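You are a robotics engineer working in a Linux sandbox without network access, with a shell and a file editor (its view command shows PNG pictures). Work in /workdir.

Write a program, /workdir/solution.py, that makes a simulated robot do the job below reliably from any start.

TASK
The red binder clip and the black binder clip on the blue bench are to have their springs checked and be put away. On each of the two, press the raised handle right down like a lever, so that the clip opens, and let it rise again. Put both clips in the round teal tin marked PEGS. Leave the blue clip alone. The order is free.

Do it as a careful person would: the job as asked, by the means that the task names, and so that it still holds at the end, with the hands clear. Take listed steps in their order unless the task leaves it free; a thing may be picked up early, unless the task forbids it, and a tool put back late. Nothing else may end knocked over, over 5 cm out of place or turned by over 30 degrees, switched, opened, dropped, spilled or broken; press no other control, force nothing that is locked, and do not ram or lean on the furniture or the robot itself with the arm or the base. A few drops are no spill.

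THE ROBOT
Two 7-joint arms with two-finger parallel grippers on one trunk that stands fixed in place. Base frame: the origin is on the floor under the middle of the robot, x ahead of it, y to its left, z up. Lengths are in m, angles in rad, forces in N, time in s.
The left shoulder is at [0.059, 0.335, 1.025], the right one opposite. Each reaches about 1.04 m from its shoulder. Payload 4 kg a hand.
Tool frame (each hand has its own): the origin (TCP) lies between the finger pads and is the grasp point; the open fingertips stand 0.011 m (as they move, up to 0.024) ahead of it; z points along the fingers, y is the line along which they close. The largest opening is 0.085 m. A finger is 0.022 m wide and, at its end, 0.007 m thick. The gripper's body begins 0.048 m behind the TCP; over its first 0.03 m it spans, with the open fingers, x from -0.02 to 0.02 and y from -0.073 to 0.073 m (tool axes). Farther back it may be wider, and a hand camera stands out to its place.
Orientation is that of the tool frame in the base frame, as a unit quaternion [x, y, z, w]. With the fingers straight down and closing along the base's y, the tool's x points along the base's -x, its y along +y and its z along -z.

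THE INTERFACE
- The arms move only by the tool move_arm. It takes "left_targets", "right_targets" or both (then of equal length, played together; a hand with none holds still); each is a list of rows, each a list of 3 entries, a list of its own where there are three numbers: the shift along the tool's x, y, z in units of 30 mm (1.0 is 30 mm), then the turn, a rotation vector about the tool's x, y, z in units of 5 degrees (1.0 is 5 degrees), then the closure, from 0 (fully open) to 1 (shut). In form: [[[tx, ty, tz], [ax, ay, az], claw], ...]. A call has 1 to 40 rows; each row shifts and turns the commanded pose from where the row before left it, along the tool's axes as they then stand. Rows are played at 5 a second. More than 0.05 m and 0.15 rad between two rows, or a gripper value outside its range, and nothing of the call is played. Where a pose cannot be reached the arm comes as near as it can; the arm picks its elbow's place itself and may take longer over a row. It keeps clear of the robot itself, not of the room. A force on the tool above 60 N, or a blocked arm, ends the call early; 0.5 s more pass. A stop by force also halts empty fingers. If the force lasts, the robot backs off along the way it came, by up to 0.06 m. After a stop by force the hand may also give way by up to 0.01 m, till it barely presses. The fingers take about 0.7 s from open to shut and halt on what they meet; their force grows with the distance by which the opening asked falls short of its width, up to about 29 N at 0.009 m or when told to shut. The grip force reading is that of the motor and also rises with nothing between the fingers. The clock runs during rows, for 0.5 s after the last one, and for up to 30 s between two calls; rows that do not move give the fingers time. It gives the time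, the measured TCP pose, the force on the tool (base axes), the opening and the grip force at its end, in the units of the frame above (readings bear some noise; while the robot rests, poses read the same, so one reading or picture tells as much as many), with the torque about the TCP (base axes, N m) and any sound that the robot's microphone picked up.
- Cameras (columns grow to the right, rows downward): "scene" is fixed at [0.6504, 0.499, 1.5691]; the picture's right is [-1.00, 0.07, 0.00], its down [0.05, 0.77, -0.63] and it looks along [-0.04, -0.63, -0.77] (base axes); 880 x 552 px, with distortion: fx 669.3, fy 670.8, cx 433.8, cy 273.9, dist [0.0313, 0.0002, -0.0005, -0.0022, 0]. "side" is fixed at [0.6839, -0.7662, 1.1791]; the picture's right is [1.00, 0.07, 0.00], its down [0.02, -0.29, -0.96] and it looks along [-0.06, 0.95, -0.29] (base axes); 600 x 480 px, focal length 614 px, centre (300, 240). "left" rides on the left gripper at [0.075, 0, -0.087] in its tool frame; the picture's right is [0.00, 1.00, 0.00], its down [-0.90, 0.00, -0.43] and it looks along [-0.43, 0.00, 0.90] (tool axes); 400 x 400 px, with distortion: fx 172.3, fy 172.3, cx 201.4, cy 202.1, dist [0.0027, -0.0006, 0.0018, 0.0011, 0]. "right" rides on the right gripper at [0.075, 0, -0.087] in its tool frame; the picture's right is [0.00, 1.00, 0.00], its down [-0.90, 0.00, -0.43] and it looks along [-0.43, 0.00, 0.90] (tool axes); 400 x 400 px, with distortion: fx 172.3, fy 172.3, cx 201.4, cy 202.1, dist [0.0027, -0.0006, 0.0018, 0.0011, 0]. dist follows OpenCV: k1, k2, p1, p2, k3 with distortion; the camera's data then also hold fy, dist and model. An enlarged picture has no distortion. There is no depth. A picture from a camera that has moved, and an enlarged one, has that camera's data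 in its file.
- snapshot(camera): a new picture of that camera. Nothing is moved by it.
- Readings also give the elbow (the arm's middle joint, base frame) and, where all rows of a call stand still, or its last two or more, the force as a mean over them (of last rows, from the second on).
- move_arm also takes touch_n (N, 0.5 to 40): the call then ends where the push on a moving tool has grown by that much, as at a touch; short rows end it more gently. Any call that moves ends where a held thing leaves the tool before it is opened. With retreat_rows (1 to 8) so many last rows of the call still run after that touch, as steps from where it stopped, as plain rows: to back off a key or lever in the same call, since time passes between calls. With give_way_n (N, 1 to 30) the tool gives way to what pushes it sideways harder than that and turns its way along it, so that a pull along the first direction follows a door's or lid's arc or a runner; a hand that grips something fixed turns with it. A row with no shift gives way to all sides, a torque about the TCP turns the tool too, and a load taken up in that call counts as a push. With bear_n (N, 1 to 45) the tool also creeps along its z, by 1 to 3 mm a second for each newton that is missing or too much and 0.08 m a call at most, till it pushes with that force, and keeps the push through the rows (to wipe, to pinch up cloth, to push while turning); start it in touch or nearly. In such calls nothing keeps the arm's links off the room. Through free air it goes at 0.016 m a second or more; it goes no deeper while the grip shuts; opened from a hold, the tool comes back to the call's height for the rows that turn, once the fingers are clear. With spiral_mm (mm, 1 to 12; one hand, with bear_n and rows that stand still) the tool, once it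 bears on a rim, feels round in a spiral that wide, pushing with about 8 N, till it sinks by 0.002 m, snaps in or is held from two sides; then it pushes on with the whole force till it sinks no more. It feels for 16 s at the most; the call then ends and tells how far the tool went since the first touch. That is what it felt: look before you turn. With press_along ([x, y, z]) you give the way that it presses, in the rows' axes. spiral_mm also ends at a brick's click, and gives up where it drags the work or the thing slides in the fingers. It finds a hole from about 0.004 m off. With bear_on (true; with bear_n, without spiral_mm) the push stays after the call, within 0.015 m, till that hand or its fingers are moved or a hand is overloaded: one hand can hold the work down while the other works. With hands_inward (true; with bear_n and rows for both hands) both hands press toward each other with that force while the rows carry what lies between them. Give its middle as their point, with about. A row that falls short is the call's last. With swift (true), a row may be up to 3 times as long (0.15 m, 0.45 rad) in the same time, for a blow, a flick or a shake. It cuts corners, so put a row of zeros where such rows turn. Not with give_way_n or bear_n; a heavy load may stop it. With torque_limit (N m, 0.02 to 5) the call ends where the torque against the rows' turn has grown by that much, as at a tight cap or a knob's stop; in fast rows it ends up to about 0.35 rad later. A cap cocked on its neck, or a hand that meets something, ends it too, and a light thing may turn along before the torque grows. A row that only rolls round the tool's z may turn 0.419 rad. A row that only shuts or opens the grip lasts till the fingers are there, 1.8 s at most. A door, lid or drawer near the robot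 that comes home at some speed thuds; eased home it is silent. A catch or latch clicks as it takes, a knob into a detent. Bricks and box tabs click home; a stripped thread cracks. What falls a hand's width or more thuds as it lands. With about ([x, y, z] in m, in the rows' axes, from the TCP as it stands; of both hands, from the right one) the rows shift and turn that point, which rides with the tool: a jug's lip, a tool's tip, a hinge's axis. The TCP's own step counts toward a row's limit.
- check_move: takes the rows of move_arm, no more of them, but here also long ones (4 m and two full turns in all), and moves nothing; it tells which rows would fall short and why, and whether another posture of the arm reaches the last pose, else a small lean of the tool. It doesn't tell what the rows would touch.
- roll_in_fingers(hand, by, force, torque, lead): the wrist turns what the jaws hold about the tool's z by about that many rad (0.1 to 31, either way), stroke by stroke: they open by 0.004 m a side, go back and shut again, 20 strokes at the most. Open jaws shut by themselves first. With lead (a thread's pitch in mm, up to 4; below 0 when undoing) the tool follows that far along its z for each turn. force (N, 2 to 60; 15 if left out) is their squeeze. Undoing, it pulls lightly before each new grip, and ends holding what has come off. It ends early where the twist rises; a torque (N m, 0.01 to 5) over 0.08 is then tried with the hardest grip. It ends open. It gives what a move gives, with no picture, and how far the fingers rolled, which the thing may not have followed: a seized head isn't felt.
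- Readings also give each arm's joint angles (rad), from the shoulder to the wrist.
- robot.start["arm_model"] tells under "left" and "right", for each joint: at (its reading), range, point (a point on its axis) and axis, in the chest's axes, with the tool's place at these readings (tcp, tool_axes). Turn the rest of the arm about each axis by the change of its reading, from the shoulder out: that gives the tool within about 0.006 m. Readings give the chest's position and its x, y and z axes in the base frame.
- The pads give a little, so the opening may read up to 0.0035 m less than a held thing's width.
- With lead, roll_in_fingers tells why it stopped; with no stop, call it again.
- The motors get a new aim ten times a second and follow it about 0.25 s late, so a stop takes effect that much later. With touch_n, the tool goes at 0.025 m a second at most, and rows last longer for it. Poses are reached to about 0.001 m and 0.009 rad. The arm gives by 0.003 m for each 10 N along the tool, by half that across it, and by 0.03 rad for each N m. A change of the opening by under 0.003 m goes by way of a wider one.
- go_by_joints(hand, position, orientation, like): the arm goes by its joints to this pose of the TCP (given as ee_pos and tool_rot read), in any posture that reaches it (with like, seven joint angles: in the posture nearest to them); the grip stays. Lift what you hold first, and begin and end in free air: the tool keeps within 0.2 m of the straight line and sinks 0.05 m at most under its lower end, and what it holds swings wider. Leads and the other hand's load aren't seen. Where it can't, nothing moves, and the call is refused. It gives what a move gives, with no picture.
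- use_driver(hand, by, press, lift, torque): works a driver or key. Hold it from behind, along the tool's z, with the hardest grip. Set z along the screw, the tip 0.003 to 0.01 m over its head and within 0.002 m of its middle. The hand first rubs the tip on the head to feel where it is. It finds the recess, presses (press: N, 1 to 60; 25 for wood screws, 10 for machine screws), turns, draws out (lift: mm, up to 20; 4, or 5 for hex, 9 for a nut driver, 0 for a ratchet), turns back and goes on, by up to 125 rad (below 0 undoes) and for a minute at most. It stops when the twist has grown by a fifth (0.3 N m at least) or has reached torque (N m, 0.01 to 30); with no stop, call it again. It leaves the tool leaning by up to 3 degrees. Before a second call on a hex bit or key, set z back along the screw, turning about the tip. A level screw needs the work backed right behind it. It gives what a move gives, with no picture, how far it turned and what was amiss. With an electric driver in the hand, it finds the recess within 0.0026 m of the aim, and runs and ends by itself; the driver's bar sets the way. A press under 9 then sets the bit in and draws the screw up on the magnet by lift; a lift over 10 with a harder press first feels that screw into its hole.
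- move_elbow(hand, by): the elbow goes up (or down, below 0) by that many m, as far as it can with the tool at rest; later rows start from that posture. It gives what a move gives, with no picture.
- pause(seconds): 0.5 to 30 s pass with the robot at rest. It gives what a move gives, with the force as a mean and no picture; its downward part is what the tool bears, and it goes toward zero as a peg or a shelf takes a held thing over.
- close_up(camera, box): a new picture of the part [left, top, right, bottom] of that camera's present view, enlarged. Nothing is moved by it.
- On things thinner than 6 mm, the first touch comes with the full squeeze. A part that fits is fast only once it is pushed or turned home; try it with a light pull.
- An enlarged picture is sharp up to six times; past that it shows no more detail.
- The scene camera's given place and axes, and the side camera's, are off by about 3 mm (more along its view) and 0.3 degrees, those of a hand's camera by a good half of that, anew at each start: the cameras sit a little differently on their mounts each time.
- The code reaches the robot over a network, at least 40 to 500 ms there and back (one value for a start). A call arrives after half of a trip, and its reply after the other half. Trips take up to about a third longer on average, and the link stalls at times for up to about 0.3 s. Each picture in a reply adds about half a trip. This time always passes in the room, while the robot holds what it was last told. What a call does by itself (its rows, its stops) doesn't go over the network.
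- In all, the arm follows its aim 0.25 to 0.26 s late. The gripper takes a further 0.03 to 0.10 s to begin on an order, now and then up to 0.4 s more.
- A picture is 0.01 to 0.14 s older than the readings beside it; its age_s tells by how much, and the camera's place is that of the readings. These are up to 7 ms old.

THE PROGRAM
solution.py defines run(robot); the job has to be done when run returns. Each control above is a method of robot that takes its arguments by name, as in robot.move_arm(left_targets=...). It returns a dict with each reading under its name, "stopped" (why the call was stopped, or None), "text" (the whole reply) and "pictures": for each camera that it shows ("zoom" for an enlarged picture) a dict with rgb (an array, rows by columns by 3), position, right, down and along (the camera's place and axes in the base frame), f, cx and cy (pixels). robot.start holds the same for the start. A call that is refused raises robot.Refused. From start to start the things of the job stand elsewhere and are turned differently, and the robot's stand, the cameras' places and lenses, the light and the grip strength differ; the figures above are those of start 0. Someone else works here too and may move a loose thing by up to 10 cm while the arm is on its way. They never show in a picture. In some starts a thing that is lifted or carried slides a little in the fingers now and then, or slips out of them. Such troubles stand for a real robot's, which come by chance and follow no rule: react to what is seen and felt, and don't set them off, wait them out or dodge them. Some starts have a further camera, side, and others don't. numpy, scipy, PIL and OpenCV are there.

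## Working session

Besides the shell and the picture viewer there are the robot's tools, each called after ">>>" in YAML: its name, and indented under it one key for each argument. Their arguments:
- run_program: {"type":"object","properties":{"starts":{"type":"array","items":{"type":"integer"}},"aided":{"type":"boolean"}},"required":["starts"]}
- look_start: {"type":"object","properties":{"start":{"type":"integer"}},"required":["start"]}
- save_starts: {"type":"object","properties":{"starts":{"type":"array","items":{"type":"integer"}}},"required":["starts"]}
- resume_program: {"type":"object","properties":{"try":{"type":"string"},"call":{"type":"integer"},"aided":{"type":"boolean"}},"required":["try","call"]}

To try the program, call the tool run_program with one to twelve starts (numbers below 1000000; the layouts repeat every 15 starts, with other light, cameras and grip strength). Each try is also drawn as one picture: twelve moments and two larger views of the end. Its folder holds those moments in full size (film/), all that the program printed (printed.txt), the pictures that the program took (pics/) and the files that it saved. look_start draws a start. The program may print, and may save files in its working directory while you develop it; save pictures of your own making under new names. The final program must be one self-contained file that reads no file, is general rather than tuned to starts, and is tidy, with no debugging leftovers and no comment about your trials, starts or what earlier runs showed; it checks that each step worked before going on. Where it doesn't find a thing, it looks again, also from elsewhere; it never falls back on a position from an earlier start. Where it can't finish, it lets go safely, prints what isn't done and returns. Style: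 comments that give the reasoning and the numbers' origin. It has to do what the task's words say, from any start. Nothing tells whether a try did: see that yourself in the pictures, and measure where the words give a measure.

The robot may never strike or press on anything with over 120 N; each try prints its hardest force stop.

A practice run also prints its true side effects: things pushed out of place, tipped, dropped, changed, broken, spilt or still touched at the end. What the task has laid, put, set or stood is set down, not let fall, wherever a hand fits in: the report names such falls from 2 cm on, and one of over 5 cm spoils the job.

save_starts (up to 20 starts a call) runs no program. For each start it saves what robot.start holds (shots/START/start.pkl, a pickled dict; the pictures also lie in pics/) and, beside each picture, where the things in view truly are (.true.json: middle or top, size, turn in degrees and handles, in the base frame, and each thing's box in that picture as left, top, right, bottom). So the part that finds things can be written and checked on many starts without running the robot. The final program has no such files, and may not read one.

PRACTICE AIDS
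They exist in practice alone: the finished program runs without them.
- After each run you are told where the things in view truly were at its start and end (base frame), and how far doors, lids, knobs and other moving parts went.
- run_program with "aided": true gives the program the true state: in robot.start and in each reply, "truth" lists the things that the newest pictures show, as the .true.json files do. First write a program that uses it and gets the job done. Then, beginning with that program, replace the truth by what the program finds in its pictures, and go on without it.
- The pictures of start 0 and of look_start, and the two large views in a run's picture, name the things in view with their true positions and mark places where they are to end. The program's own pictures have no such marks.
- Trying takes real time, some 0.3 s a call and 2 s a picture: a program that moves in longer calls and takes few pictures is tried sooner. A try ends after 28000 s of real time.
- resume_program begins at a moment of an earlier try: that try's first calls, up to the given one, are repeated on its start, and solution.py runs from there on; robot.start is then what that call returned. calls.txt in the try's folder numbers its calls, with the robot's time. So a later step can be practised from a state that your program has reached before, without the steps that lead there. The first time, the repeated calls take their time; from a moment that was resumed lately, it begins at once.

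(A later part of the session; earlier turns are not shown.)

```bash
cd /workdir; ls; ls runs; wc -l src/*.py hooks.py; cat build.sh; cat hooks.py
```

```text
base.py
build.sh
cal.pkl
collect.py
cols.pkl
dev.py
exp1.py
exp2.py
exp3.py
exp4.py
exp5.py
exp6.py
exp7.py
hooks.py
meas.py
mont.py
pics
runs
shots
show.py
solution.py
src
start0
t_cal.py
t_col.py
t_fit.py
t_fit2.py
t_h.py
t_plan.py
t_spots.py
t_tin.py
t_x.py
002_start0
003_start0
004_start0
005_start0
005_start1
005_start4
005_start8
006_start1
007_start1
008_start0
009_start15
009_start16
009_start17
009_start18
009_start19
009_start20
009_start21
009_start22
009_start24
009_start26
009_start27
009_start28
010_start15
010_start18
010_start22
010_start23
010_start25
010_start26
010_start27
010_start29
   89 src/a_geom.py
  132 src/b_view.py
   57 src/c_find.py
  154 src/d_clip.py
  138 src/e_room.py
  251 src/f_plan.py
  357 src/g_job.py
   54 hooks.py
 1232 total
#!/bin/bash
cd /workdir; cat src/*.py > solution.py; [ "$1" = final ] || cat hooks.py >> solution.py; python3 -c "import solution"; wc -l solution.py


# ---- development hooks
import time as _time, pickle as _pickle, traceback as _tb
def _log(*a):
    with open('log.txt','a') as f: print(*a,file=f)
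def _short(x):
    if isinstance(x,Hand): return x.side
    if isinstance(x,Clip): return '%s(%.4f,%.4f,%.0f)'%(x.rest,*x.xy,x.yaw/DEG)
    if isinstance(x,Option): return 'opt(%.1f %s %s)'%(x.cost,x.side,_short(x.pose))
    if isinstance(x,np.ndarray) and x.shape==(4,4):
        tw,le=twist_and_lean(x); return '[%.4f %.4f %.4f tw%.0f ln%.0f,%.0f]'%(*x[:3,3],tw/DEG,*(le/DEG))
    if isinstance(x,np.ndarray) and x.size<8: return str(np.round(x,4))
    if isinstance(x,(list,tuple)): return '('+' '.join(_short(y) for y in x[:5])+')'
    if isinstance(x,float): return '%.4f'%x
    return type(x).__name__ if isinstance(x,(View,Room,dict,np.ndarray)) else str(x)
_print=print
def print(*a): _log('PRINT',*a); _print(*a)
def _wrap(owner,name,enter=False,skip=1):
    f=owner[name] if isinstance(owner,dict) else getattr(owner,name)
    def g(*a,**k):
        if enter: _log('>>',name,_short(list(a[skip:])))
        t=_time.process_time(); r=f(*a,**k)
        if not enter: _log('  ',name,_short(list(a[skip:])),'=',_short(r),'%.1fs'%(_time.process_time()-t))
        return r
    if isinstance(owner,dict): owner[name]=g
    else: setattr(owner,name,g)
for _n in ('survey','lay','press','stow','pick','set_down'): _wrap(Job,_n,True)
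for _n in ('lower','watch_tin'): _wrap(Job,_n)
for _n in ('fit_clip','clip_colour','find_tin','calibrate'): _wrap(globals(),_n,skip=9)
_wrap(globals(),'plan_laying',skip=9)
class _Robot:
    def __init__(s,r): s._r=r; s.start=r.start; s.Refused=r.Refused; s.n=0
    def __getattr__(s,name):
        def g(**k):
            r=getattr(s._r,name)(**k); s.n+=1
            if name=='move_arm':
                side='left' if 'left_targets' in k else 'right'; rows=k[side+'_targets']
                T=pose(Rotation.from_quat(r[side+'_tool_rot']).as_matrix(),r[side+'_ee_pos'])
                heard=[l for l in r['text'].split('\n') if 'heard' in l]
                if T[2,3]<0.9 or r['stopped'] or heard:
                    _log('     #%d'%s.n,side[0],len(rows),_short(T),'w%.1f'%(1000*r[side+'_gripper_width']),'F%.0f'%np.linalg.norm(r[side+'_wrist_force']),{a:b for a,b in k.items() if a in('bear_n','touch_n')} or '',r['stopped'] or '',*heard)
            if name=='close_up':
                o=''
                for t in r.get('truth') or []:
                    if t['name']=='binder clip': o+=' clip%s y%d t%d'%(t['centre'],t['yaw'],t['tilt'])
                    if 'clip handle' in t['name'] and 'blue' not in t['name']: o+=' %s ax%s now%s'%(t['name'][:5],t['axis'],t['now'])
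                _log('     #%d zoom'%s.n,o)
            return r
        return g
_run=run
def run(robot):
    try: _run(_Robot(robot))
    except Exception: _log(_tb.format_exc()); raise
```

```bash
cd /workdir; cat src/a_geom.py src/b_view.py src/c_find.py
```

```text
"""Checks the springs of the red and the black binder clip and puts both in the tin.

A clip that stands on its end has no raised handle to press down, so it is first laid on
its face on a free spot. Shut fingertips then press the handle until it sinks no further
and let it rise. Last the clip is taken by its body and set down in the tin.
"""
import collections
import functools
import itertools

import cv2
import numpy as np
from scipy import ndimage, optimize
from scipy.spatial.transform import Rotation

DEG = np.pi / 180
UP = np.array([0.0, 0.0, 1.0])

# The robot, from its description and its arm model.
SHOULDER = {"left": np.array([0.059, 0.335, 1.025]), "right": np.array([0.059, -0.335, 1.025])}
WRIST = 0.3095            # from the TCP back to the wrist's middle
STRETCH = 0.725           # from shoulder to wrist, 0.01 m short of the straight arm
WIDEST = 0.085
CAMERA = np.array([0.075, 0, -0.087])

# The part of the bench that the arms reach, and things on it as measured in pictures.
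WORK_LOW, WORK_HIGH = (0.48, -0.42), (1.16, 0.45)
BENCH_GUESS = 0.76        # only to start from; the height is measured
TALLEST = 0.19            # the bottles are up to 0.17 m high
TIN_RADIUS, TIN_HEIGHT, TIN_FLOOR = 0.06, 0.052, 0.002


# --------------------------------------------------------------------- poses
# A pose is a 4 x 4 matrix. Lengths are in m unless a table says mm.

def turn(vector):
    return Rotation.from_rotvec(vector).as_matrix()


def turn_vector(matrix):
    return Rotation.from_matrix(matrix).as_rotvec()


def pose(rotation, position):
    T = np.zeros(np.broadcast_shapes(np.shape(rotation)[:-2], np.shape(position)[:-1]) + (4, 4))
    T[..., :3, :3], T[..., :3, 3], T[..., 3, 3] = rotation, position, 1
    return T


def shifted(T, by):
    return pose(T[..., :3, :3], T[..., :3, 3] + by)


def backed(T, by):
    """Drawn back along the fingers."""
    return shifted(T, -by * T[..., :3, 2])


def apply(T, points):
    return points @ T[:3, :3].T + T[:3, 3]


def apart(A, B):
    """Distance and angle between two poses."""
    return np.linalg.norm(A[:3, 3] - B[:3, 3]), np.linalg.norm(turn_vector(A[:3, :3].T @ B[:3, :3]))


def wrap(angle):
    return (angle + np.pi) % (2 * np.pi) - np.pi


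def heading(angle):
    return np.stack([np.cos(angle), np.sin(angle)], -1)


def tool_rotation(twist, lean):
    """Fingers down with the camera toward `twist`, then leant so that they point
    toward the level vector `lean` by its length in rad."""
    return turn([lean[1], -lean[0], 0]) @ turn(twist * UP) @ np.diag([1.0, -1.0, -1.0])


def twist_and_lean(T):
    level = np.hypot(T[..., 0, 2], T[..., 1, 2])
    lean = T[..., :2, 2] * (np.arctan2(level, -T[..., 2, 2]) / np.maximum(level, 1e-9))[..., None]
    return np.arctan2(T[..., 1, 0] + T[..., 0, 1], T[..., 0, 0] - T[..., 1, 1]), lean


def bearing(side, point):
    return np.arctan2(point[..., 1] - SHOULDER[side][1], point[..., 0] - SHOULDER[side][0])


# ------------------------------------------------------------------ pictures

class View:
    """A picture and its camera. `mount` is the camera's correction, shared by all its views."""

    def __init__(self, camera, picture, mount):
        self.camera, self.mount = camera, mount
        self.rgb = np.asarray(picture["rgb"], np.float32)
        axes = np.column_stack([picture["right"], picture["down"], picture["along"]])
        self.given = pose(Rotation.from_matrix(axes).as_matrix(), picture["position"])
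        self.focal = np.array([picture["f"], picture.get("fy", picture["f"])])
        self.centre = np.array([picture["cx"], picture["cy"]])
        self.dist = np.array(picture.get("dist", np.zeros(5)), float)
        self.size = np.array(self.rgb.shape[1::-1])

    @property
    def place(self):
        return self.given @ pose(turn(self.mount[3:]), self.mount[:3])

    def project(self, points):
        """Pixels of the points, and whether the picture shows them."""
        T = self.place
        local = (points - T[:3, 3]) @ T[:3, :3]
        depth = np.maximum(local[..., 2], 1e-3)
        x, y = np.clip(local[..., 0] / depth, -3, 3), np.clip(local[..., 1] / depth, -3, 3)
        k1, k2, p1, p2, _ = self.dist
        r2 = x * x + y * y
        radial = 1 + k1 * r2 + k2 * r2 * r2
        bent = np.stack([x * radial + 2 * p1 * x * y + p2 * (r2 + 2 * x * x),
                         y * radial + 2 * p2 * x * y + p1 * (r2 + 2 * y * y)], -1)
        pixels = bent * self.focal + self.centre
        shown = np.all((pixels > 1) & (pixels < self.size - 2), -1)
        if self.camera != "scene":
            # The fingertips stand 0.08 under the axis of a hand camera; lower down it sees the gripper.
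            shown &= y < 0.07 + 0.2 * np.clip(np.abs(x) - 0.5, 0, 1)
        return pixels, shown

    def sample(self, points, image=None):
        """Colours (or values of `image`) at a two-dimensional array of points."""
        pixels, shown = self.project(points)
        image = self.rgb if image is None else image
        return cv2.remap(image, pixels.astype(np.float32), None, cv2.INTER_LINEAR,
                         borderMode=cv2.BORDER_REPLICATE), shown

    def rays(self, points):
        """Directions to the points, in the camera's own axes."""
        T = self.place
        return (points - T[:3, 3]) @ T[:3, :3]

    def hit(self, rays, z):
        """Where rays in the camera's own axes meet the level z."""
        T = self.place
        way = rays @ T[:3, :3].T
        return T[:3, 3] + way * (z - T[2, 3]) / way[..., 2:]


class Grid:
    """Level points `step` apart between two corners; the first index runs along x."""

    def __init__(self, low, high, step):
        self.low, self.step = np.array(low, float), step
        self.xy = np.stack(np.meshgrid(*[np.arange(a, b, step) for a, b in zip(low, high)], indexing="ij"), -1)
        self.shape = self.xy.shape[:2]

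    def at(self, z):
        return np.dstack([self.xy, np.full(self.shape, z)])

    def index(self, points):
        cells = np.rint((points[..., :2] - self.low) / self.step).astype(int)
        return tuple(np.clip(cells[..., k], 0, self.shape[k] - 1) for k in (0, 1))


def blur(image, sigma):
    return cv2.GaussianBlur(image, (0, 0), sigma)


def calibrate(views, mounts, level):
    """The cameras sit some mm off their given places, and a handle is only 13 mm wide.
    The cloth's print has to fall on the same spot of the bench from every view: fit
    the mounts (in place) and the bench's height to that. Returns the height."""
    grid = Grid(WORK_LOW, WORK_HIGH, 0.002)
    prints = []
    for view in views:
        rgb, shown = view.sample(grid.at(level))
        # Leaves and flowers stand out in the red share, whatever the light.
        share = rgb[..., 0] / (rgb.sum(-1) + 30)
        cloth = blur(cloth_like(rgb).astype(np.float32), 6) > 0.5
        prints.append((blur(share, 1), cloth & ndimage.minimum_filter(shown, 25)))
    matches = []
    for i, j in itertools.combinations(range(len(views)), 2):
        (a, good_a), (b, good_b) = prints[i], prints[j]
        mask = ndimage.binary_erosion(good_a & good_b) & np.pad(np.ones(np.subtract(grid.shape, 36), bool), 18)
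        corners = cv2.goodFeaturesToTrack(a, 25, 0.05, 15, mask=mask.astype(np.uint8), blockSize=7)
        pairs = []
        for col, row in np.zeros((0, 2), int) if corners is None else corners[:, 0].astype(int):
            fit = cv2.matchTemplate(b[row - 17:row + 18, col - 17:col + 18], a[row - 9:row + 10, col - 9:col + 10],
                                    cv2.TM_CCOEFF_NORMED)
            r, c = np.unravel_index(fit.argmax(), fit.shape)
            if fit[r, c] > 0.88 and 0 < r < 16 and 0 < c < 16:
                shift = [r - 8 + peak(fit[r - 1:r + 2, c]), c - 8 + peak(fit[r, c - 1:c + 2]), 0]
                spot = np.append(grid.xy[row, col], level)
                pairs.append((spot, spot + grid.step * np.array(shift)))
        if pairs:
            pairs = np.array(pairs)
            matches.append((views[i], views[i].rays(pairs[:, 0]), views[j], views[j].rays(pairs[:, 1])))
    # Stated errors of a mount: 3 mm (more along the view) and 0.3 degrees, half of it on a hand.
    spread = np.concatenate([np.array([0.003, 0.003, 0.006] + [0.3 * DEG] * 3) * (1 if name == "scene" else 0.6)
                             for name in mounts] + [[0.01]])

    def misfit(values):
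        for k, mount in enumerate(mounts.values()):
            mount[:] = (values * spread)[6 * k:6 * k + 6]
        z = level + values[-1] * spread[-1]
        gaps = [(a.hit(rays_a, z) - b.hit(rays_b, z))[:, :2].ravel() for a, rays_a, b, rays_b in matches]
        return np.concatenate([gap / 0.001 for gap in gaps] + [values])

    best = optimize.least_squares(misfit, np.zeros(len(spread)), loss="soft_l1").x
    misfit(best)
    return level + best[-1] * spread[-1]


def peak(three):
    """Offset of the top of a parabola through three values."""
    return 0.5 * (three[0] - three[2]) / min(three[0] - 2 * three[1] + three[2], -1e-6)


def cloth_like(rgb):
    """The cloth's ground is a strong cyan-blue: little red, green a little under blue."""
    red, green, blue = np.moveaxis(rgb, -1, 0)
    return (red < 0.45 * blue) & (green > 0.55 * blue) & (green < 1.15 * blue) & (blue > 45)


# ------------------------------------------------------- finding the things

def find_tin(views, level, low=WORK_LOW, high=WORK_HIGH):
    """Middle of the tin and a score from 0 to 1: at the height of its rim every view has
    an edge along the same circle, with no cloth inside."""
    grid = Grid(np.subtract(low, 0.07), np.add(high, 0.07), 0.002)
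    x, y = np.mgrid[-35:36, -35:36] * grid.step
    radius, angle = np.hypot(x, y), np.arctan2(y, x)
    ring = np.exp(-0.5 * ((radius - TIN_RADIUS + 0.001) / 0.0012) ** 2)
    ring /= ring.sum()
    disc = (radius < TIN_RADIUS - 0.006) / np.sum(radius < TIN_RADIUS - 0.006)

    def gather(image, kernel):
        return cv2.filter2D(image.astype(np.float32), -1, kernel, borderType=cv2.BORDER_CONSTANT)

    along, across, seen, cloth = np.zeros((4,) + grid.shape)
    for view in views:
        rgb, shown = view.sample(grid.at(level + TIN_HEIGHT))
        dx, dy = np.gradient(blur(np.log(rgb + 15), 0.7), axis=(0, 1))
        # Edge directions as double angles, all edges above the grain counting alike.
        weight = shown / ((dx * dx + dy * dy).sum(-1) + 0.003)
        along += (dx * dx - dy * dy).sum(-1) * weight
        across += 2 * (dx * dy).sum(-1) * weight
        seen += shown
        cloth += cloth_like(rgb) & shown
    edge = gather(along, ring * np.cos(2 * angle)) + gather(across, ring * np.sin(2 * angle))
    score = edge / (gather(seen, ring) + 0.3) * (1 - gather(cloth, disc) / (gather(seen, disc) + 0.1))
    best = np.unravel_index(score.argmax(), grid.shape)
    return grid.xy[best], score[best]


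def clip_spots(views, level, colour, low=WORK_LOW, high=WORK_HIGH):
    """Where that clip may be, likeliest first. Red and black bodies both lack the cloth's
    green and blue, and at half their height they do so from all sides, unlike the print."""
    grid = Grid(np.subtract(low, 0.03), np.add(high, 0.03), 0.002)
    strokes = []
    for angle in np.arange(8) * np.pi / 8:
        end = np.rint(10 * heading(angle)).astype(int)
        strokes.append(cv2.line(np.zeros((21, 21), np.uint8), tuple(10 - end), tuple(10 + end), 1))
    dark, red, seen = np.zeros((3,) + grid.shape)
    for view in views:
        rgb, shown = view.sample(grid.at(level + 0.010))
        rgb = blur(rgb, 1)
        light = np.log(rgb[..., 1] + rgb[..., 2] + 20)
        # A spot counts by how much darker it is than both ends of any 40 mm stroke through it,
        # which leaves out wide shadows and dark lines.
        around = np.min([cv2.morphologyEx(light, cv2.MORPH_CLOSE, stroke) for stroke in strokes], 0)
        dark += np.minimum(around - light, 1.0) * shown
        red += np.clip(np.log((rgb[..., 0] + 10) / (rgb[..., 1] + 10)) + 0.3, 0, 1) * shown
        seen += shown
    dark, red = blur(dark / (seen + 0.7), 1), blur(red / (seen + 0.7), 1)
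    score = dark + np.minimum(red, 2 * dark) if colour == "red" else dark - 0.5 * red
    inside = np.all((grid.xy >= low) & (grid.xy <= high), -1)
    tops = (score == ndimage.maximum_filter(score, 15)) & (score > 0.15) & inside
    return grid.xy[tops][np.argsort(-score[tops])], np.sort(score[tops])[::-1]
```

```bash
cd /workdir; cat src/d_clip.py src/e_room.py
```

```text
# ------------------------------------------------------------------ the clip
# Its frame: origin in the middle of the back, x to the mouth, z along the hinge. Sizes are
# read from enlarged pictures (mm): a wedge, and on each face a wire loop that is the handle.

BODY = np.array([[x, side * y, end * 12.5] for x, y in ((0, 6.2), (20, 1.0))
                 for side in (1, -1) for end in (1, -1)]) / 1000
WIRE = np.array([[18, 1.9, 7.5], [-8, 8.9, 3.3], [-17, 11.3, 6.5],
                 [-17, 11.3, -6.5], [-8, 8.9, -3.3], [18, 1.9, -7.5]]) / 1000
CORE = np.array([0.007, 0, 0])
WEDGE = 15 * DEG

Clip = collections.namedtuple("Clip", "rest xy yaw")


def clip_pose(rest, xy, yaw, level):
    """Pose of a clip whose body's middle is over xy. It is "standing" on a three-cornered
    end, or "lying" on its +y face with the other handle raised."""
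    if rest == "standing":
        R, height = np.eye(3), 0.0125
    else:
        R, height = turn([0, WEDGE, 0]) @ turn([-np.pi / 2, 0, 0]), 0.0052
    R = turn(yaw * UP) @ R
    return pose(R, np.append(xy, level + height) - R @ CORE)


def clip_marks(view, T):
    """What the view should show of a clip at T: for its wires, its outline and its inside,
    pixels, the direction across each (rad) and weights that add up to one."""
    eye = (view.place[:3, 3] - T[:3, 3]) @ T[:3, :3]
    corners = view.project(apply(T, np.vstack([BODY, WIRE, WIRE * [1, -1, 1]])))[0]
    hull = cv2.convexHull(corners[:8].astype(np.float32))[:, 0]

    def along(starts, ends, count):
        steps = ends - starts
        parts = (np.arange(count) + 0.5) / count
        points = (starts[:, None] + steps[:, None] * parts[:, None]).reshape(-1, starts.shape[1])
        return (points, np.repeat(np.arctan2(steps[:, 0], -steps[:, 1]), count),
                np.repeat(np.linalg.norm(steps, axis=1), count))

    wires = [along(corners[k:k + 5], corners[k + 1:k + 6], 6) for k in (8, 14)]
    pixels, normals, weights = (np.concatenate(part) for part in zip(*wires))
    # A wire is hidden where it lies inside the outline and its face is turned away.
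    away = np.repeat([(eye - WIRE[0] * [1, s, 1]) @ [np.sin(WEDGE), s * np.cos(WEDGE), 0] < 0 for s in (1, -1)], 30)
    sides = np.roll(hull, -1, 0) - hull
    offsets = pixels[:, None] - hull
    inside = np.all(sides[:, 0] * offsets[..., 1] - sides[:, 1] * offsets[..., 0] > 0, 1)
    weights = weights * ~(away & inside)
    outline = along(hull, np.roll(hull, -1, 0), 5)
    middle = hull.mean(0)
    inner = np.vstack([middle + share * (hull - middle) for share in (0.35, 0.7)])
    return [(pixels, normals, weights / weights.sum()), (outline[0], outline[1], outline[2] / outline[2].sum()),
            (inner, np.zeros(len(inner)), np.full(len(inner), 1 / len(inner)))]


class Evidence:
    """Maps from 0 to 1 of thin lines, edges (both by direction) and darkness around a spot of a view."""
    DIRECTIONS, SCALE, HALF = 12, 2500, 160      # 2.5 px a mm, 64 mm to each side
    SHARES = (0.5, 0.35, 0.15)                   # the wires tell a clip best from the print

    def __init__(self, view, spot):
        self.view = view
        self.middle = view.project(spot)[0]
        self.zoom = self.SCALE * view.rays(spot)[2] / view.focal[0]
        size = (2 * self.HALF,) * 2
        warp = np.column_stack([self.zoom * np.eye(2), self.HALF - self.zoom * self.middle])
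        rgb = cv2.warpAffine(blur(view.rgb, max(0.5, 0.5 / self.zoom)), warp, size, borderMode=cv2.BORDER_REPLICATE)
        image = np.log(rgb + 15)

        def moved(source, by):
            return cv2.warpAffine(source, np.column_stack([np.eye(2), by]), size, borderMode=cv2.BORDER_REPLICATE)

        lines, edges = [], []
        for angle in np.arange(self.DIRECTIONS) * np.pi / self.DIRECTIONS:
            across, way = heading(angle), heading(angle + np.pi / 2)
            smooth = sum(moved(image, k * way) for k in (-4, -2, 0, 2, 4)) / 5
            # A line differs from both of its sides in the same way, an edge from one side only.
            line = np.max([((smooth - moved(smooth, d * across)) * (smooth - moved(smooth, -d * across))).sum(-1)
                           for d in (2.5, 4.5)], 0).clip(0)
            edge = np.square(moved(smooth, 1.2 * across) - moved(smooth, -1.2 * across)).sum(-1)
            lines.append(np.sqrt(line) / (np.sqrt(line) + 0.3))
            edges.append(np.sqrt(edge) / (np.sqrt(edge) + 0.3))
        light = np.log(rgb[..., 1] + rgb[..., 2] + 20)
        dark = np.clip(np.median(light) - light, 0, 0.8) / 0.8
        # Grain and print answer in all directions; only what stands out from that counts.
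        self.maps = [(np.array(m) - 0.7 * np.min(m, 0)).astype(np.float32) for m in (lines, edges)] + [dark[None]]
        self.wide = [ndimage.maximum_filter(m, (1, 5, 5)) for m in self.maps]

    def cells(self, pixels, normals, count):
        return np.rint(normals * count / np.pi).astype(int) % count, (pixels - self.middle) * self.zoom + self.HALF

    def parts(self, T):
        values = []
        for maps, (pixels, normals, weights) in zip(self.maps, clip_marks(self.view, T)):
            layer, at = self.cells(pixels, normals, len(maps))
            values.append(weights @ ndimage.map_coordinates(maps, [layer, at[:, 1], at[:, 0]], order=1))
        return np.array(values)

    def score(self, T):
        return self.parts(T) @ self.SHARES

    def sweep(self, T, shifts):
        """Rough scores for T moved by each of the level shifts."""
        spot = apply(T, CORE)
        moves = np.rint((self.view.project(spot + shifts)[0] - self.view.project(spot)[0]) * self.zoom).astype(int)
        width, total = 2 * self.HALF, 0
        for maps, share, (pixels, normals, weights) in zip(self.wide, self.SHARES, clip_marks(self.view, T)):
            layer, at = self.cells(pixels, normals, len(maps))
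            first = (layer * width + np.rint(at[:, 1]).astype(int)) * width + np.rint(at[:, 0]).astype(int)
            total += share * weights @ maps.take(first[:, None] + moves @ [1, width], mode="clip")
        return total


def fit_clip(views, xy, level, reach=0.02):
    """The clip that fits the enlarged views best, within `reach` of xy, after its score."""
    evidence = [Evidence(view, np.append(xy, level + 0.01)) for view in views]
    shifts = Grid([-reach] * 2, [reach] * 2, 0.0012).at(0).reshape(-1, 3)
    results = []
    for rest in ("standing", "lying"):
        yaws = np.arange(60) * 6 * DEG
        rough = np.array([sum(e.sweep(clip_pose(rest, xy, yaw, level), shifts) for e in evidence) for yaw in yaws])
        best = rough.max(1)
        tops = np.flatnonzero(best == ndimage.maximum_filter1d(best, 5, mode="wrap"))
        for k in tops[np.argsort(-best[tops])][:3]:
            start, unit = np.append(xy + shifts[rough[k].argmax(), :2], yaws[k]), np.array([0.001, 0.001, 3 * DEG])

            def scores(step, rest=rest, start=start, unit=unit):
                x, y, yaw = start + step * unit
                return [e.score(clip_pose(rest, [x, y], yaw, level)) for e in evidence]

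            step = optimize.minimize(lambda step: -sum(scores(step)), np.zeros(3), method="Nelder-Mead", options=dict(
                initial_simplex=np.vstack([-0.4 * np.ones(3), np.eye(3)]), xatol=0.1, fatol=0.002)).x
            found = start + step * unit
            results.append((sum(scores(step)), max(scores(step)), Clip(rest, found[:2], wrap(found[2]))))
    return max(results, key=lambda result: result[0])[1:]


def clip_colour(views, T):
    """"red", "black" or "blue". The body's best-lit tenth tells most; blue is judged against
    the cloth around it, which takes out the light and the camera's cast."""
    redness, blueness = [], []
    for view in views:
        hull = cv2.convexHull(np.rint(view.project(apply(T, BODY))[0]).astype(np.int32))
        body = cv2.fillConvexPoly(np.zeros(view.rgb.shape[:2], np.uint8), hull, 1)
        rgb = blur(view.rgb, 1)
        cloth = rgb[cloth_like(rgb) & (cv2.dilate(body, np.ones((81, 81), np.uint8)) > body)]
        if body.any():
            red, green, blue = rgb[body > 0].T
            _, cloth_green, cloth_blue = np.median(cloth, 0) if len(cloth) > 200 else (0, 115, 135)
            redness.append(np.percentile((red - green) / (red + green + 20), 90))
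            blueness.append(np.percentile(blue / cloth_blue - green / cloth_green, 90))
    # Limits halfway between the kinds: red is over 0.25, the others under 0; blue over 0.15, black under 0.1.
    return "red" if np.mean(redness) > 0.12 else "blue" if np.mean(blueness) > 0.125 else "black"


# ------------------------------------------------------- what is in the way

def disc(cells):
    return cv2.getStructuringElement(cv2.MORPH_ELLIPSE, (cells | 1,) * 2)


def opened(mask, cells):
    """The mask without its parts narrower than so many cells."""
    return cv2.morphologyEx(mask.astype(np.uint8), cv2.MORPH_OPEN, disc(cells), borderType=cv2.BORDER_REPLICATE) > 0


def bare_bench(view, level, tins, grid):
    """The cells of the bench that the view sees with nothing before them."""
    rgb, shown = view.sample(grid.at(level))
    red, green, blue = np.moveaxis(blur(rgb, 0.7), -1, 0)
    cloth = cloth_like(rgb) & shown
    if cloth.sum() < 500:
        return np.zeros(grid.shape, bool)
    # Dark green things come near the cloth's colour, but are greener or darker than its shaded part.
    hue = green / (blue + 1)
    cloth &= (blue > 120) | ((hue < np.percentile(hue[cloth], 30) + 0.07) & (blue > 0.6 * np.percentile(blue[cloth], 20)))
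    bare = cloth | ((green > 50) & (green > 1.05 * red) & (green > 1.5 * blue) & shown)
    # Gaps no larger than a flower (30 mm) count as bench; the clips are added by their fits.
    labels, _ = ndimage.label(opened(~bare, 5))
    small = [max(rows.stop - rows.start, cols.stop - cols.start) * grid.step < 0.036
             for rows, cols in ndimage.find_objects(labels)]
    bare = np.array([True] + small)[labels]
    # The tin's wall has the cloth's colour.
    eye = view.place[:3, 3]
    for tin, height in itertools.product(tins, np.linspace(0, TIN_HEIGHT, 4)):
        scale = (eye[2] - level) / (eye[2] - level - height)
        bare &= np.linalg.norm(grid.xy - eye[:2] - (tin - eye[:2]) * scale, axis=-1) > TIN_RADIUS * scale
    return np.pad(opened(bare, 5)[1:-1, 1:-1], 1)


def height_map(views, level, tins):
    """How high things stand over each cell of the work area. Where a view sees the bench,
    nothing is on that ray; a column is solid up to its lowest point that two views find free."""
    grid = Grid(WORK_LOW, WORK_HIGH, 0.004)
    wider = Grid(np.subtract(WORK_LOW, 0.15), np.add(WORK_HIGH, 0.15), 0.002)
    steps = np.arange(0, TALLEST, 0.005)
    free = np.zeros((len(steps),) + grid.shape, int)
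    for view in views:
        bare, eye = bare_bench(view, level, tins, wider), view.place[:3, 3]
        for k, height in enumerate(steps[steps < eye[2] - level - 0.05]):
            free[k] += bare[wider.index(eye[:2] + (grid.xy - eye[:2]) / (1 - height / (eye[2] - level)))]
    heights = np.where((free >= 2).any(0), steps[(free >= 2).argmax(0)], TALLEST)
    # No cloth shows past wide things, so they seem tall. Where hardly any view has cloth
    # over a stretch of 0.1 m, it is a mat or a sheet; before the first cloth it is the floor.
    wide = cv2.dilate(opened(free[0] == 0, 25).astype(np.uint8), disc(7)) > 0
    wide[:np.argmax((heights == 0).mean(1) > 0.3) + 3] = True
    heights[wide] = np.minimum(heights[wide], 0.02)
    for tin in tins:
        heights[np.linalg.norm(grid.xy - tin, axis=-1) < TIN_RADIUS + 0.012] = 0
    return grid, cv2.morphologyEx(heights, cv2.MORPH_OPEN, disc(3))


def fingertip(opening):
    """How far the fingertips stand ahead of the TCP: 24 mm shut, 23 half open, 11 open."""
    return 0.024 - 0.013 * (opening / WIDEST) ** 3.5


@functools.lru_cache
def hand_balls(opening):
    """The gripper, its camera and the wrist as balls (x, y, z, radius in the tool frame),
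    measured in mm from side views of the hand."""
    w, tip = 500 * opening, 1000 * fingertip(opening)

    def block(xs, ys, zs, radius):
        return [(x, y, z, radius) for x in xs for y in ys for z in zs]

    def link(xs, start, end, radius):
        return [(x, y, z, radius) for x in xs for y, z in np.linspace(start, end, 6)]

    elbow = (54 + 0.3 * w, -66 - 0.4 * min(w, 25))
    finger = (block((-7.5, 0, 7.5), [w + 3.5], np.linspace(-14, tip - 3.5, 6), 3.5)
              + block((-4.5, 4.5), [w + 10.5], np.linspace(-14, tip - 8.5, 5), 3.5)
              + link((-14, 14), (w + 7, -24), (13, -70), 6)
              + link((-7, 7), (w + 25, -25), elbow, 7)
              + block((-7, 7), [w + 15], [-19], 7) + block((-6, 6), [48], [-82], 9))
    rest = (block((-10, 10), (-32, -11, 11, 32), (-60, -76, -92), 11)
            + [(26 * np.cos(a), 26 * np.sin(a), -112, 13) for a in np.arange(10) * np.pi / 5]
            + block([0], [0], range(-135, -230, -20), 39) + block([0], [0], range(-240, -330, -25), 48)
            + block([-41], (-9, 9), (-91, -109), 13)
            + [(83, 0, -99, 21), (58, 0, -118, 14)] + block((48, 68), (-32, -11, 11, 32), [-150], 15))
    return np.vstack([finger, np.multiply(finger, [1, -1, 1, 1]), rest]) / 1000


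def clip_balls(T):
    """The corners of a clip at T, as balls."""
    return np.column_stack([apply(T, np.vstack([BODY, WIRE, WIRE * [1, -1, 1]])), np.zeros(20)])


def lowest(poses, balls):
    return (poses[..., 2, :3] @ balls[:, :3].T - balls[:, 3]).min(-1) + poses[..., 2, 3]


class Room:
    """What stands on the bench: the tin and the clips by their shapes, the rest by its height."""

    def __init__(self, views, level, tin, clips):
        self.level, self.tin, self.clips = level, tin, clips
        self.grid, self.heights = height_map(views, level, [tin])
        self.forget_clips()

    def forget_clips(self):
        """Takes the low bumps that the known clips and their shadows leave out of the heights."""
        for clip in self.clips.values():
            self.heights[(np.linalg.norm(self.grid.xy - clip.xy, axis=-1) < 0.028) & (self.heights < 0.06)] = 0
        solid = np.arange(0.002, TALLEST + 0.08, self.grid.step) < self.heights[..., None]
        self.distance = ((ndimage.distance_transform_edt(~solid) - 0.5) * self.grid.step).astype(np.float32)

    def gaps(self, points, but=None):
        """Distance from points to the nearest thing, the bench and the clip `but` aside."""
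        up = points[..., 2] - self.level
        layer = np.clip((up / self.grid.step).astype(int), 0, self.distance.shape[2] - 1)
        gap = self.distance[self.grid.index(points) + (layer,)]
        # Nothing is known of what stands to the sides of the work area.
        gap = np.minimum(gap, np.minimum(points[..., 1] - WORK_LOW[1], WORK_HIGH[1] - points[..., 1]))
        from_wall = np.linalg.norm(points[..., :2] - self.tin, axis=-1) - TIN_RADIUS + 0.001
        gap = np.minimum(gap, np.hypot(from_wall, np.maximum(up - TIN_HEIGHT, 0)) - 0.001)
        for colour, clip in self.clips.items():
            if colour != but:
                for x in (0.006, -0.012):
                    middle = apply(clip_pose(*clip, self.level), np.array([x, 0, 0]))
                    gap = np.minimum(gap, np.linalg.norm(points - middle, axis=-1) - 0.017)
        return gap

    def clearance(self, poses, balls, but=None):
        """The least gap of the balls, for each tool pose."""
        points = balls[:, :3] @ np.swapaxes(poses[..., :3, :3], -1, -2) + poses[..., None, :3, 3]
        return (self.gaps(points, but) - balls[:, 3]).min(-1)

    def in_sight(self, eye, spot, but=None):
        line = spot + (eye - spot) * np.linspace(0.1, 1, 60)[:, None]
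        return self.gaps(line, but).min() > 0.012
```

```bash
cd /workdir; cat src/f_plan.py
```

```text
# ------------------------------------------------------------------ planning

HOVER = 0.07              # from this far back the clip lies on the hand camera's axis
STRADDLE, LET_GO = 0.038, 0.034       # openings, for a clip 25 to 26 mm wide
LEAST_GAP = 0.003

Option = collections.namedtuple("Option", "cost side pose")


def strain(side, poses, stretch=STRETCH):
    """A small cost for poses that the arm reaches, and infinity for the others."""
    wrist = backed(poses, WRIST)[..., :3, 3]
    twist, lean = twist_and_lean(poses)
    outward = bearing(side, wrist)
    # The last joint turns 175 degrees each way from outward; the wrist bends 117 degrees inward.
    twisted = np.abs(wrap(twist - outward))
    fits = ((np.linalg.norm(wrist - SHOULDER[side], axis=-1) < stretch) & (twisted < 145 * DEG)
            & (np.sum(lean * heading(outward), -1) > -18 * DEG))
    return np.where(fits, 0.2 * twisted, np.inf)


def crowding(gap, wanted=0.02):
    return np.where(gap >= LEAST_GAP, 4 * np.square(np.maximum(1 - gap / wanted, 0)), np.inf)


def ranked(room, poses, costs, balls, but, stretch=STRETCH):
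    """The poses that an arm reaches with a free way in along the fingers, best first.
    `costs` has the poses' own costs for each arm that may be used."""
    options = []
    for side in costs:
        total = costs[side] + strain(side, poses, stretch)
        keep = np.flatnonzero(np.isfinite(total))
        if len(keep):
            way = np.array([backed(poses[keep], by) for by in (0, HOVER / 3, 2 * HOVER / 3, HOVER)])
            total = total[keep] + crowding(room.clearance(way, balls, but).min(0))
            options += [Option(cost, side, T) for cost, T in zip(total, poses[keep]) if np.isfinite(cost)]
    return sorted(options, key=lambda option: option.cost)


@functools.lru_cache
def grips(rest):
    """Tool poses that hold a clip which rests at the origin and points along x, and their costs."""
    T = clip_pose(rest, (0, 0), 0, 0)
    if rest == "standing":
        # By the handles' ends, its widest place. Fingertips 8 mm up can later roll it near the bench.
        spot, height, rolls = apply(T, np.array([-0.016, 0, 0])), 0.008, (0, -6, 6, -12, 12, -18, 18, -24, 24)
    else:
        # By the body's two ends, as low as the fingertips safely go.
        spot, height, rolls = apply(T, CORE), 0.002, (0,)
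    poses, costs = [], []
    for flip, pitch, roll in itertools.product((0, np.pi), range(-40, 41, 10), rolls):
        R = turn([roll * DEG, 0, 0]) @ tool_rotation(flip, [pitch * DEG, 0])
        G = backed(pose(R, spot), fingertip(0.025) - 0.004)
        # Rolled, the upper finger has to stay low enough to meet its handle, and the lower one off the bench.
        above = min(lowest(G, hand_balls(0.025)) - height + 0.022 * abs(np.sin(roll * DEG)),
                    lowest(G, hand_balls(STRADDLE)) - 0.0015)
        poses.append(backed(G, above / R[2, 2]))
        costs.append((pitch / 30) ** 2 + (roll / 9) ** 2)
    return np.array(poses), np.array(costs)


def placed(clip, level):
    """From a clip that rests at the origin and points along x to this one."""
    return pose(turn(clip.yaw * UP), np.append(clip.xy, level))


def grip_options(room, colour, clip, further=None, stretch=STRETCH):
    """`further` has, for each arm and grip, the cost of what is to be done with it."""
    poses, costs = grips(clip.rest)
    costs = {side: costs + (further[side] if further else 0) for side in SHOULDER}
    return ranked(room, placed(clip, room.level) @ poses, costs, hand_balls(STRADDLE), colour, stretch)


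def in_hand(grip, clip, level):
    """The clip's pose in the tool frame; the pads square it up as they shut."""
    held = np.linalg.inv(grip) @ clip_pose(*clip, level)
    across = held[:3, 1 if clip.rest == "standing" else 2]
    held[:3, :3] = turn(np.cross(across, [0, np.sign(across[1]), 0])) @ held[:3, :3]
    return held


@functools.lru_cache
def presses():
    """Shut fingertips on the raised handle's end, for a clip that lies at the origin. Their
    end face slopes down to the tail, so that it stays on the lever's end all the way."""
    end = apply(clip_pose("lying", (0, 0), 0, 0), np.array([-0.017, -0.0118, 0]))
    ways = list(itertools.product((-np.pi / 2, np.pi / 2), (4, 9, 14)))
    return (np.array([backed(pose(tool_rotation(twist, [tilt * DEG, 0]), end), fingertip(0)) for twist, tilt in ways]),
            np.array([(tilt - 4) / 3 for _, tilt in ways]))


def press_options(room, colour, clip, stretch=STRETCH):
    poses, costs = presses()
    return ranked(room, placed(clip, room.level) @ poses, dict.fromkeys(SHOULDER, costs), hand_balls(0.0), colour, stretch)


def release(held, rest):
    """Tool pose that lets a held clip come to lie at the origin, pointing along x."""
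    if rest == "lying":
        return clip_pose("lying", (0, 0), 0, 0.0005) @ np.linalg.inv(held)
    # A standing clip tips over at 26 degrees. Rolled by 40, mouth down, with the lower finger
    # just off the bench, it settles on its face about 11 mm to that side.
    T = pose(turn([0, 12 * DEG, 0]) @ turn([-40 * DEG, 0, 0]), [-CORE[0], -0.003, 0]) @ np.linalg.inv(held)
    return shifted(T, (0.0025 - lowest(T, np.vstack([hand_balls(LET_GO), clip_balls(held)]))) * UP)


def way_out(T, yaw, rest):
    """After a release: a standing clip's handle rests on the lower finger till that is drawn off the tail."""
    if rest == "lying":
        return [backed(T, HOVER)]
    off = shifted(T, np.append(-0.03 * heading(yaw), 0.004))
    return [off, shifted(off, 0.05 * UP)]


def plan_laying(room, colour, clip, choices, to_tin):
    """One of the choices (grip option, clip's pose in that hand) and a free spot to lay the clip,
    where it can be pressed and then picked up for the tin: (choice, release pose, clip as it will lie)."""
    releases = [release(held, clip.rest) for _, held in choices]
    spots = Grid(WORK_LOW, WORK_HIGH, 0.015).at(room.level + 0.002).reshape(-1, 3)
    gaps = np.minimum(room.gaps(spots, colour), np.linalg.norm(spots[:, :2] - room.tin, axis=1) - TIN_RADIUS)
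    stretch = np.min([np.linalg.norm((spots - shoulder)[:, :2], axis=1) for shoulder in SHOULDER.values()], 0)
    costs = 8 * np.linalg.norm(spots[:, :2] - clip.xy, axis=1) + 40 * np.maximum(0.08 - gaps, 0)
    costs += 20 * np.maximum(stretch - 0.7, 0)
    good = np.flatnonzero((gaps > 0.04) & (stretch < 0.79))
    best = (np.inf, None)
    for k in good[np.argsort(costs[good])]:
        for yaw in np.arange(12) * 30 * DEG:
            if costs[k] + choices[0][0].cost + 1.5 > best[0]:
                return best[1]
            lying, cost = Clip("lying", spots[k, :2], yaw), costs[k]
            # It lands some mm off, so these two keep 0.012 m of reach in hand.
            options = press_options(room, colour, lying, STRETCH - 0.012)
            options = options[:1] and options[:1] + grip_options(room, colour, lying, to_tin, STRETCH - 0.012)[:1]
            if len(options) < 2:
                continue
            cost += options[0].cost + options[1].cost
            for (grip, held), T in zip(choices, releases):
                T = placed(lying, room.level) @ T
                way = np.array([shifted(T, 0.03 * UP), T] + way_out(T, yaw, clip.rest))
                total = cost + grip.cost + strain(grip.side, way).max()
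                if total < best[0]:
                    balls = np.vstack([hand_balls(LET_GO), clip_balls(held)])
                    total += crowding(room.clearance(way, balls, colour).min(), 0.03)
                    best = min(best, (total, ((grip, held), T, lying)), key=lambda choice: choice[0])
    return best[1]


def tin_poses(room, side):
    """How deep the empty hand gets into the tin, for each lean and each spot of its fingertips.
    A far tin needs a leaning hand, which the rim keeps from the floor."""
    outward, balls = bearing(side, room.tin), hand_balls(LET_GO)
    offsets = Grid((-0.04, -0.04), (0.041, 0.041), 0.008).at(0).reshape(-1, 3) @ turn(outward * UP).T
    tips = np.append(room.tin, room.level) + offsets[np.linalg.norm(offsets, axis=1) < 0.041]
    poses = np.vstack([backed(pose(tool_rotation(outward + twist * DEG, tilt * DEG * heading(outward)), tips),
                              fingertip(LET_GO)) for twist in (0, -60, 60) for tilt in range(0, 55, 3)])
    poses = shifted(poses, (room.level + TIN_FLOOR + 0.001 - lowest(poses, balls))[:, None] * UP)
    poses, found = poses[np.isfinite(strain(side, poses, STRETCH + 0.005))], []
    for _ in range(12):
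        free = room.clearance(poses, balls) > 0.006
        found.append(poses[free])
        poses = shifted(poses[~free], 0.003 * UP)
    return np.vstack(found)


def tin_costs(room, poses, held, taken):
    """The poses raised till the held clip is on the tin's floor or above it, and their costs:
    it is to fall as little as can be, beside the clips at the offsets `taken` from the middle."""
    corners = clip_balls(held)
    poses = shifted(poses, np.maximum(room.level + TIN_FLOOR - lowest(poses, corners), 0)[:, None] * UP)
    clips = poses @ held
    core = clips[:, :3, :3] @ CORE + clips[:, :3, 3] - np.append(room.tin, room.level + TIN_FLOOR + 0.005)
    widest = np.linalg.norm(corners[:, :3] @ poses[:, :2, :3].swapaxes(1, 2) + (poses[:, None, :2, 3] - room.tin),
                            axis=-1).max(-1)
    beside = sum(np.maximum(1 - np.linalg.norm(core[:, :2] - other, axis=1) / 0.04, 0) for other in taken)
    costs = 200 * core[:, 2] + 3 * beside + 10 * np.linalg.norm(core[:, :2], axis=1) + 2 * (1 + poses[:, 2, 2])
    return poses, np.where((widest < TIN_RADIUS - 0.008) & (core[:, 2] < 0.04), costs, np.inf)


def tin_options(room, colour, side, poses, held, taken):
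    poses, costs = tin_costs(room, poses, held, taken)
    best = np.argsort(costs)[:150]
    balls = np.vstack([hand_balls(LET_GO), clip_balls(held)])
    return ranked(room, poses[best], {side: costs[best]}, balls, colour, STRETCH + 0.006)


def costs_to_tin(room, poses, taken):
    """For each arm and each grip of a lying clip, what its best release in the tin costs."""
    lying = Clip("lying", np.zeros(2), 0.0)
    costs = {side: np.array([tin_costs(room, poses[side], in_hand(grip, lying, 0), taken)[1].min(initial=np.inf)
                             for grip in grips("lying")[0]]) for side in poses}
    least = min(cost.min() for cost in costs.values())
    return {side: cost - (least if np.isfinite(least) else 0) for side, cost in costs.items()}


def path(side, A, B, step=0.035, turn_step=0.12):
    """Poses from A (left out) to B. The wrist turns the way round that its last joint allows,
    and what lies beyond the arm's reach on the way is drawn in."""
    ends = []
    for T in (A, B):
        twist, lean = twist_and_lean(T)
        outward = bearing(side, backed(T, WRIST)[:3, 3])
        ends.append(np.concatenate([T[:3, 3], [outward + wrap(twist - outward)], lean]))
    change = ends[1] - ends[0]
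    count = max(np.linalg.norm(change[:3]) / step, (abs(change[3]) + np.linalg.norm(change[4:])) / turn_step, 1)
    values = np.linspace(ends[0], ends[1], int(np.ceil(count)) + 1)[1:]
    return np.array([drawn_in(side, pose(tool_rotation(v[3], v[4:]), v[:3]), STRETCH + 0.007) for v in values])


def drawn_in(side, T, stretch):
    arm = backed(T, WRIST)[:3, 3] - SHOULDER[side]
    level = np.hypot(arm[0], arm[1])
    return shifted(T, np.append(arm[:2], 0) * min(np.sqrt(max(stretch ** 2 - arm[2] ** 2, 0)) / level - 1, 0))


def route(room, side, A, B, balls):
    """Corners of the lowest way from A to B that keeps clear of everything, or None."""
    ends = room.clearance(np.array([A, B]), balls).min()
    floor = min(lowest(np.array([A, B]), balls).min() - 0.004, room.level + 0.02)
    for wanted in (0.025, 0.012, LEAST_GAP):
        for rise, along in itertools.product(np.arange(0, 0.28, 0.03), (0, 1)):
            corners = []
            for T in (A, B):
                more = max(min(A[2, 3], B[2, 3]) + rise - T[2, 3], 0)
                raised = backed(T, more / max(-T[2, 2], 0.5)) if along else shifted(T, more * UP)
                corners.append(drawn_in(side, raised, STRETCH) if more else T)
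            corners = [A] + corners + [B]
            way = np.vstack([path(side, a, b, 0.008, 0.06) for a, b in zip(corners, corners[1:])])
            # Near its ends a way can be no freer than they are.
            from_ends = np.min([np.linalg.norm(way[:, :3, 3] - T[:3, 3], axis=1) for T in (A, B)], 0)
            if (lowest(way, balls).min() > floor
                    and np.all(room.clearance(way, balls) > np.minimum(wanted, ends - 0.003 + 0.15 * from_ends))):
                return corners[1:]
    return None


def viewpoints(room, spot):
    """Poses above everything from which a hand camera sees the spot, nearest arm first."""
    spot, options = np.append(spot, room.level + 0.01), []
    for side, twist, tilt in itertools.product(SHOULDER, (0, -60, 60), (10, 25, 40, 55)):
        outward = bearing(side, spot)
        R = tool_rotation(outward + twist * DEG, tilt * DEG * heading(outward))
        sight = R @ [-np.sin(14 * DEG), 0, np.cos(14 * DEG)]       # clear of the fingertips in the picture
        T = pose(R, spot - R @ CAMERA)
        T = shifted(T, sight * (room.level + TALLEST + 0.04 - lowest(T, hand_balls(WIDEST))) / sight[2])
        cost = strain(side, T, STRETCH - 0.01) + tilt / 40 + 3 * np.linalg.norm(spot - SHOULDER[side])
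        if np.isfinite(cost) and abs(T[1, 3]) < 0.33:
            hidden = not room.in_sight(apply(T, CAMERA), spot)
            options.append(Option(cost + 5 * hidden, side, T))
    return sorted(options, key=lambda option: option.cost)
```

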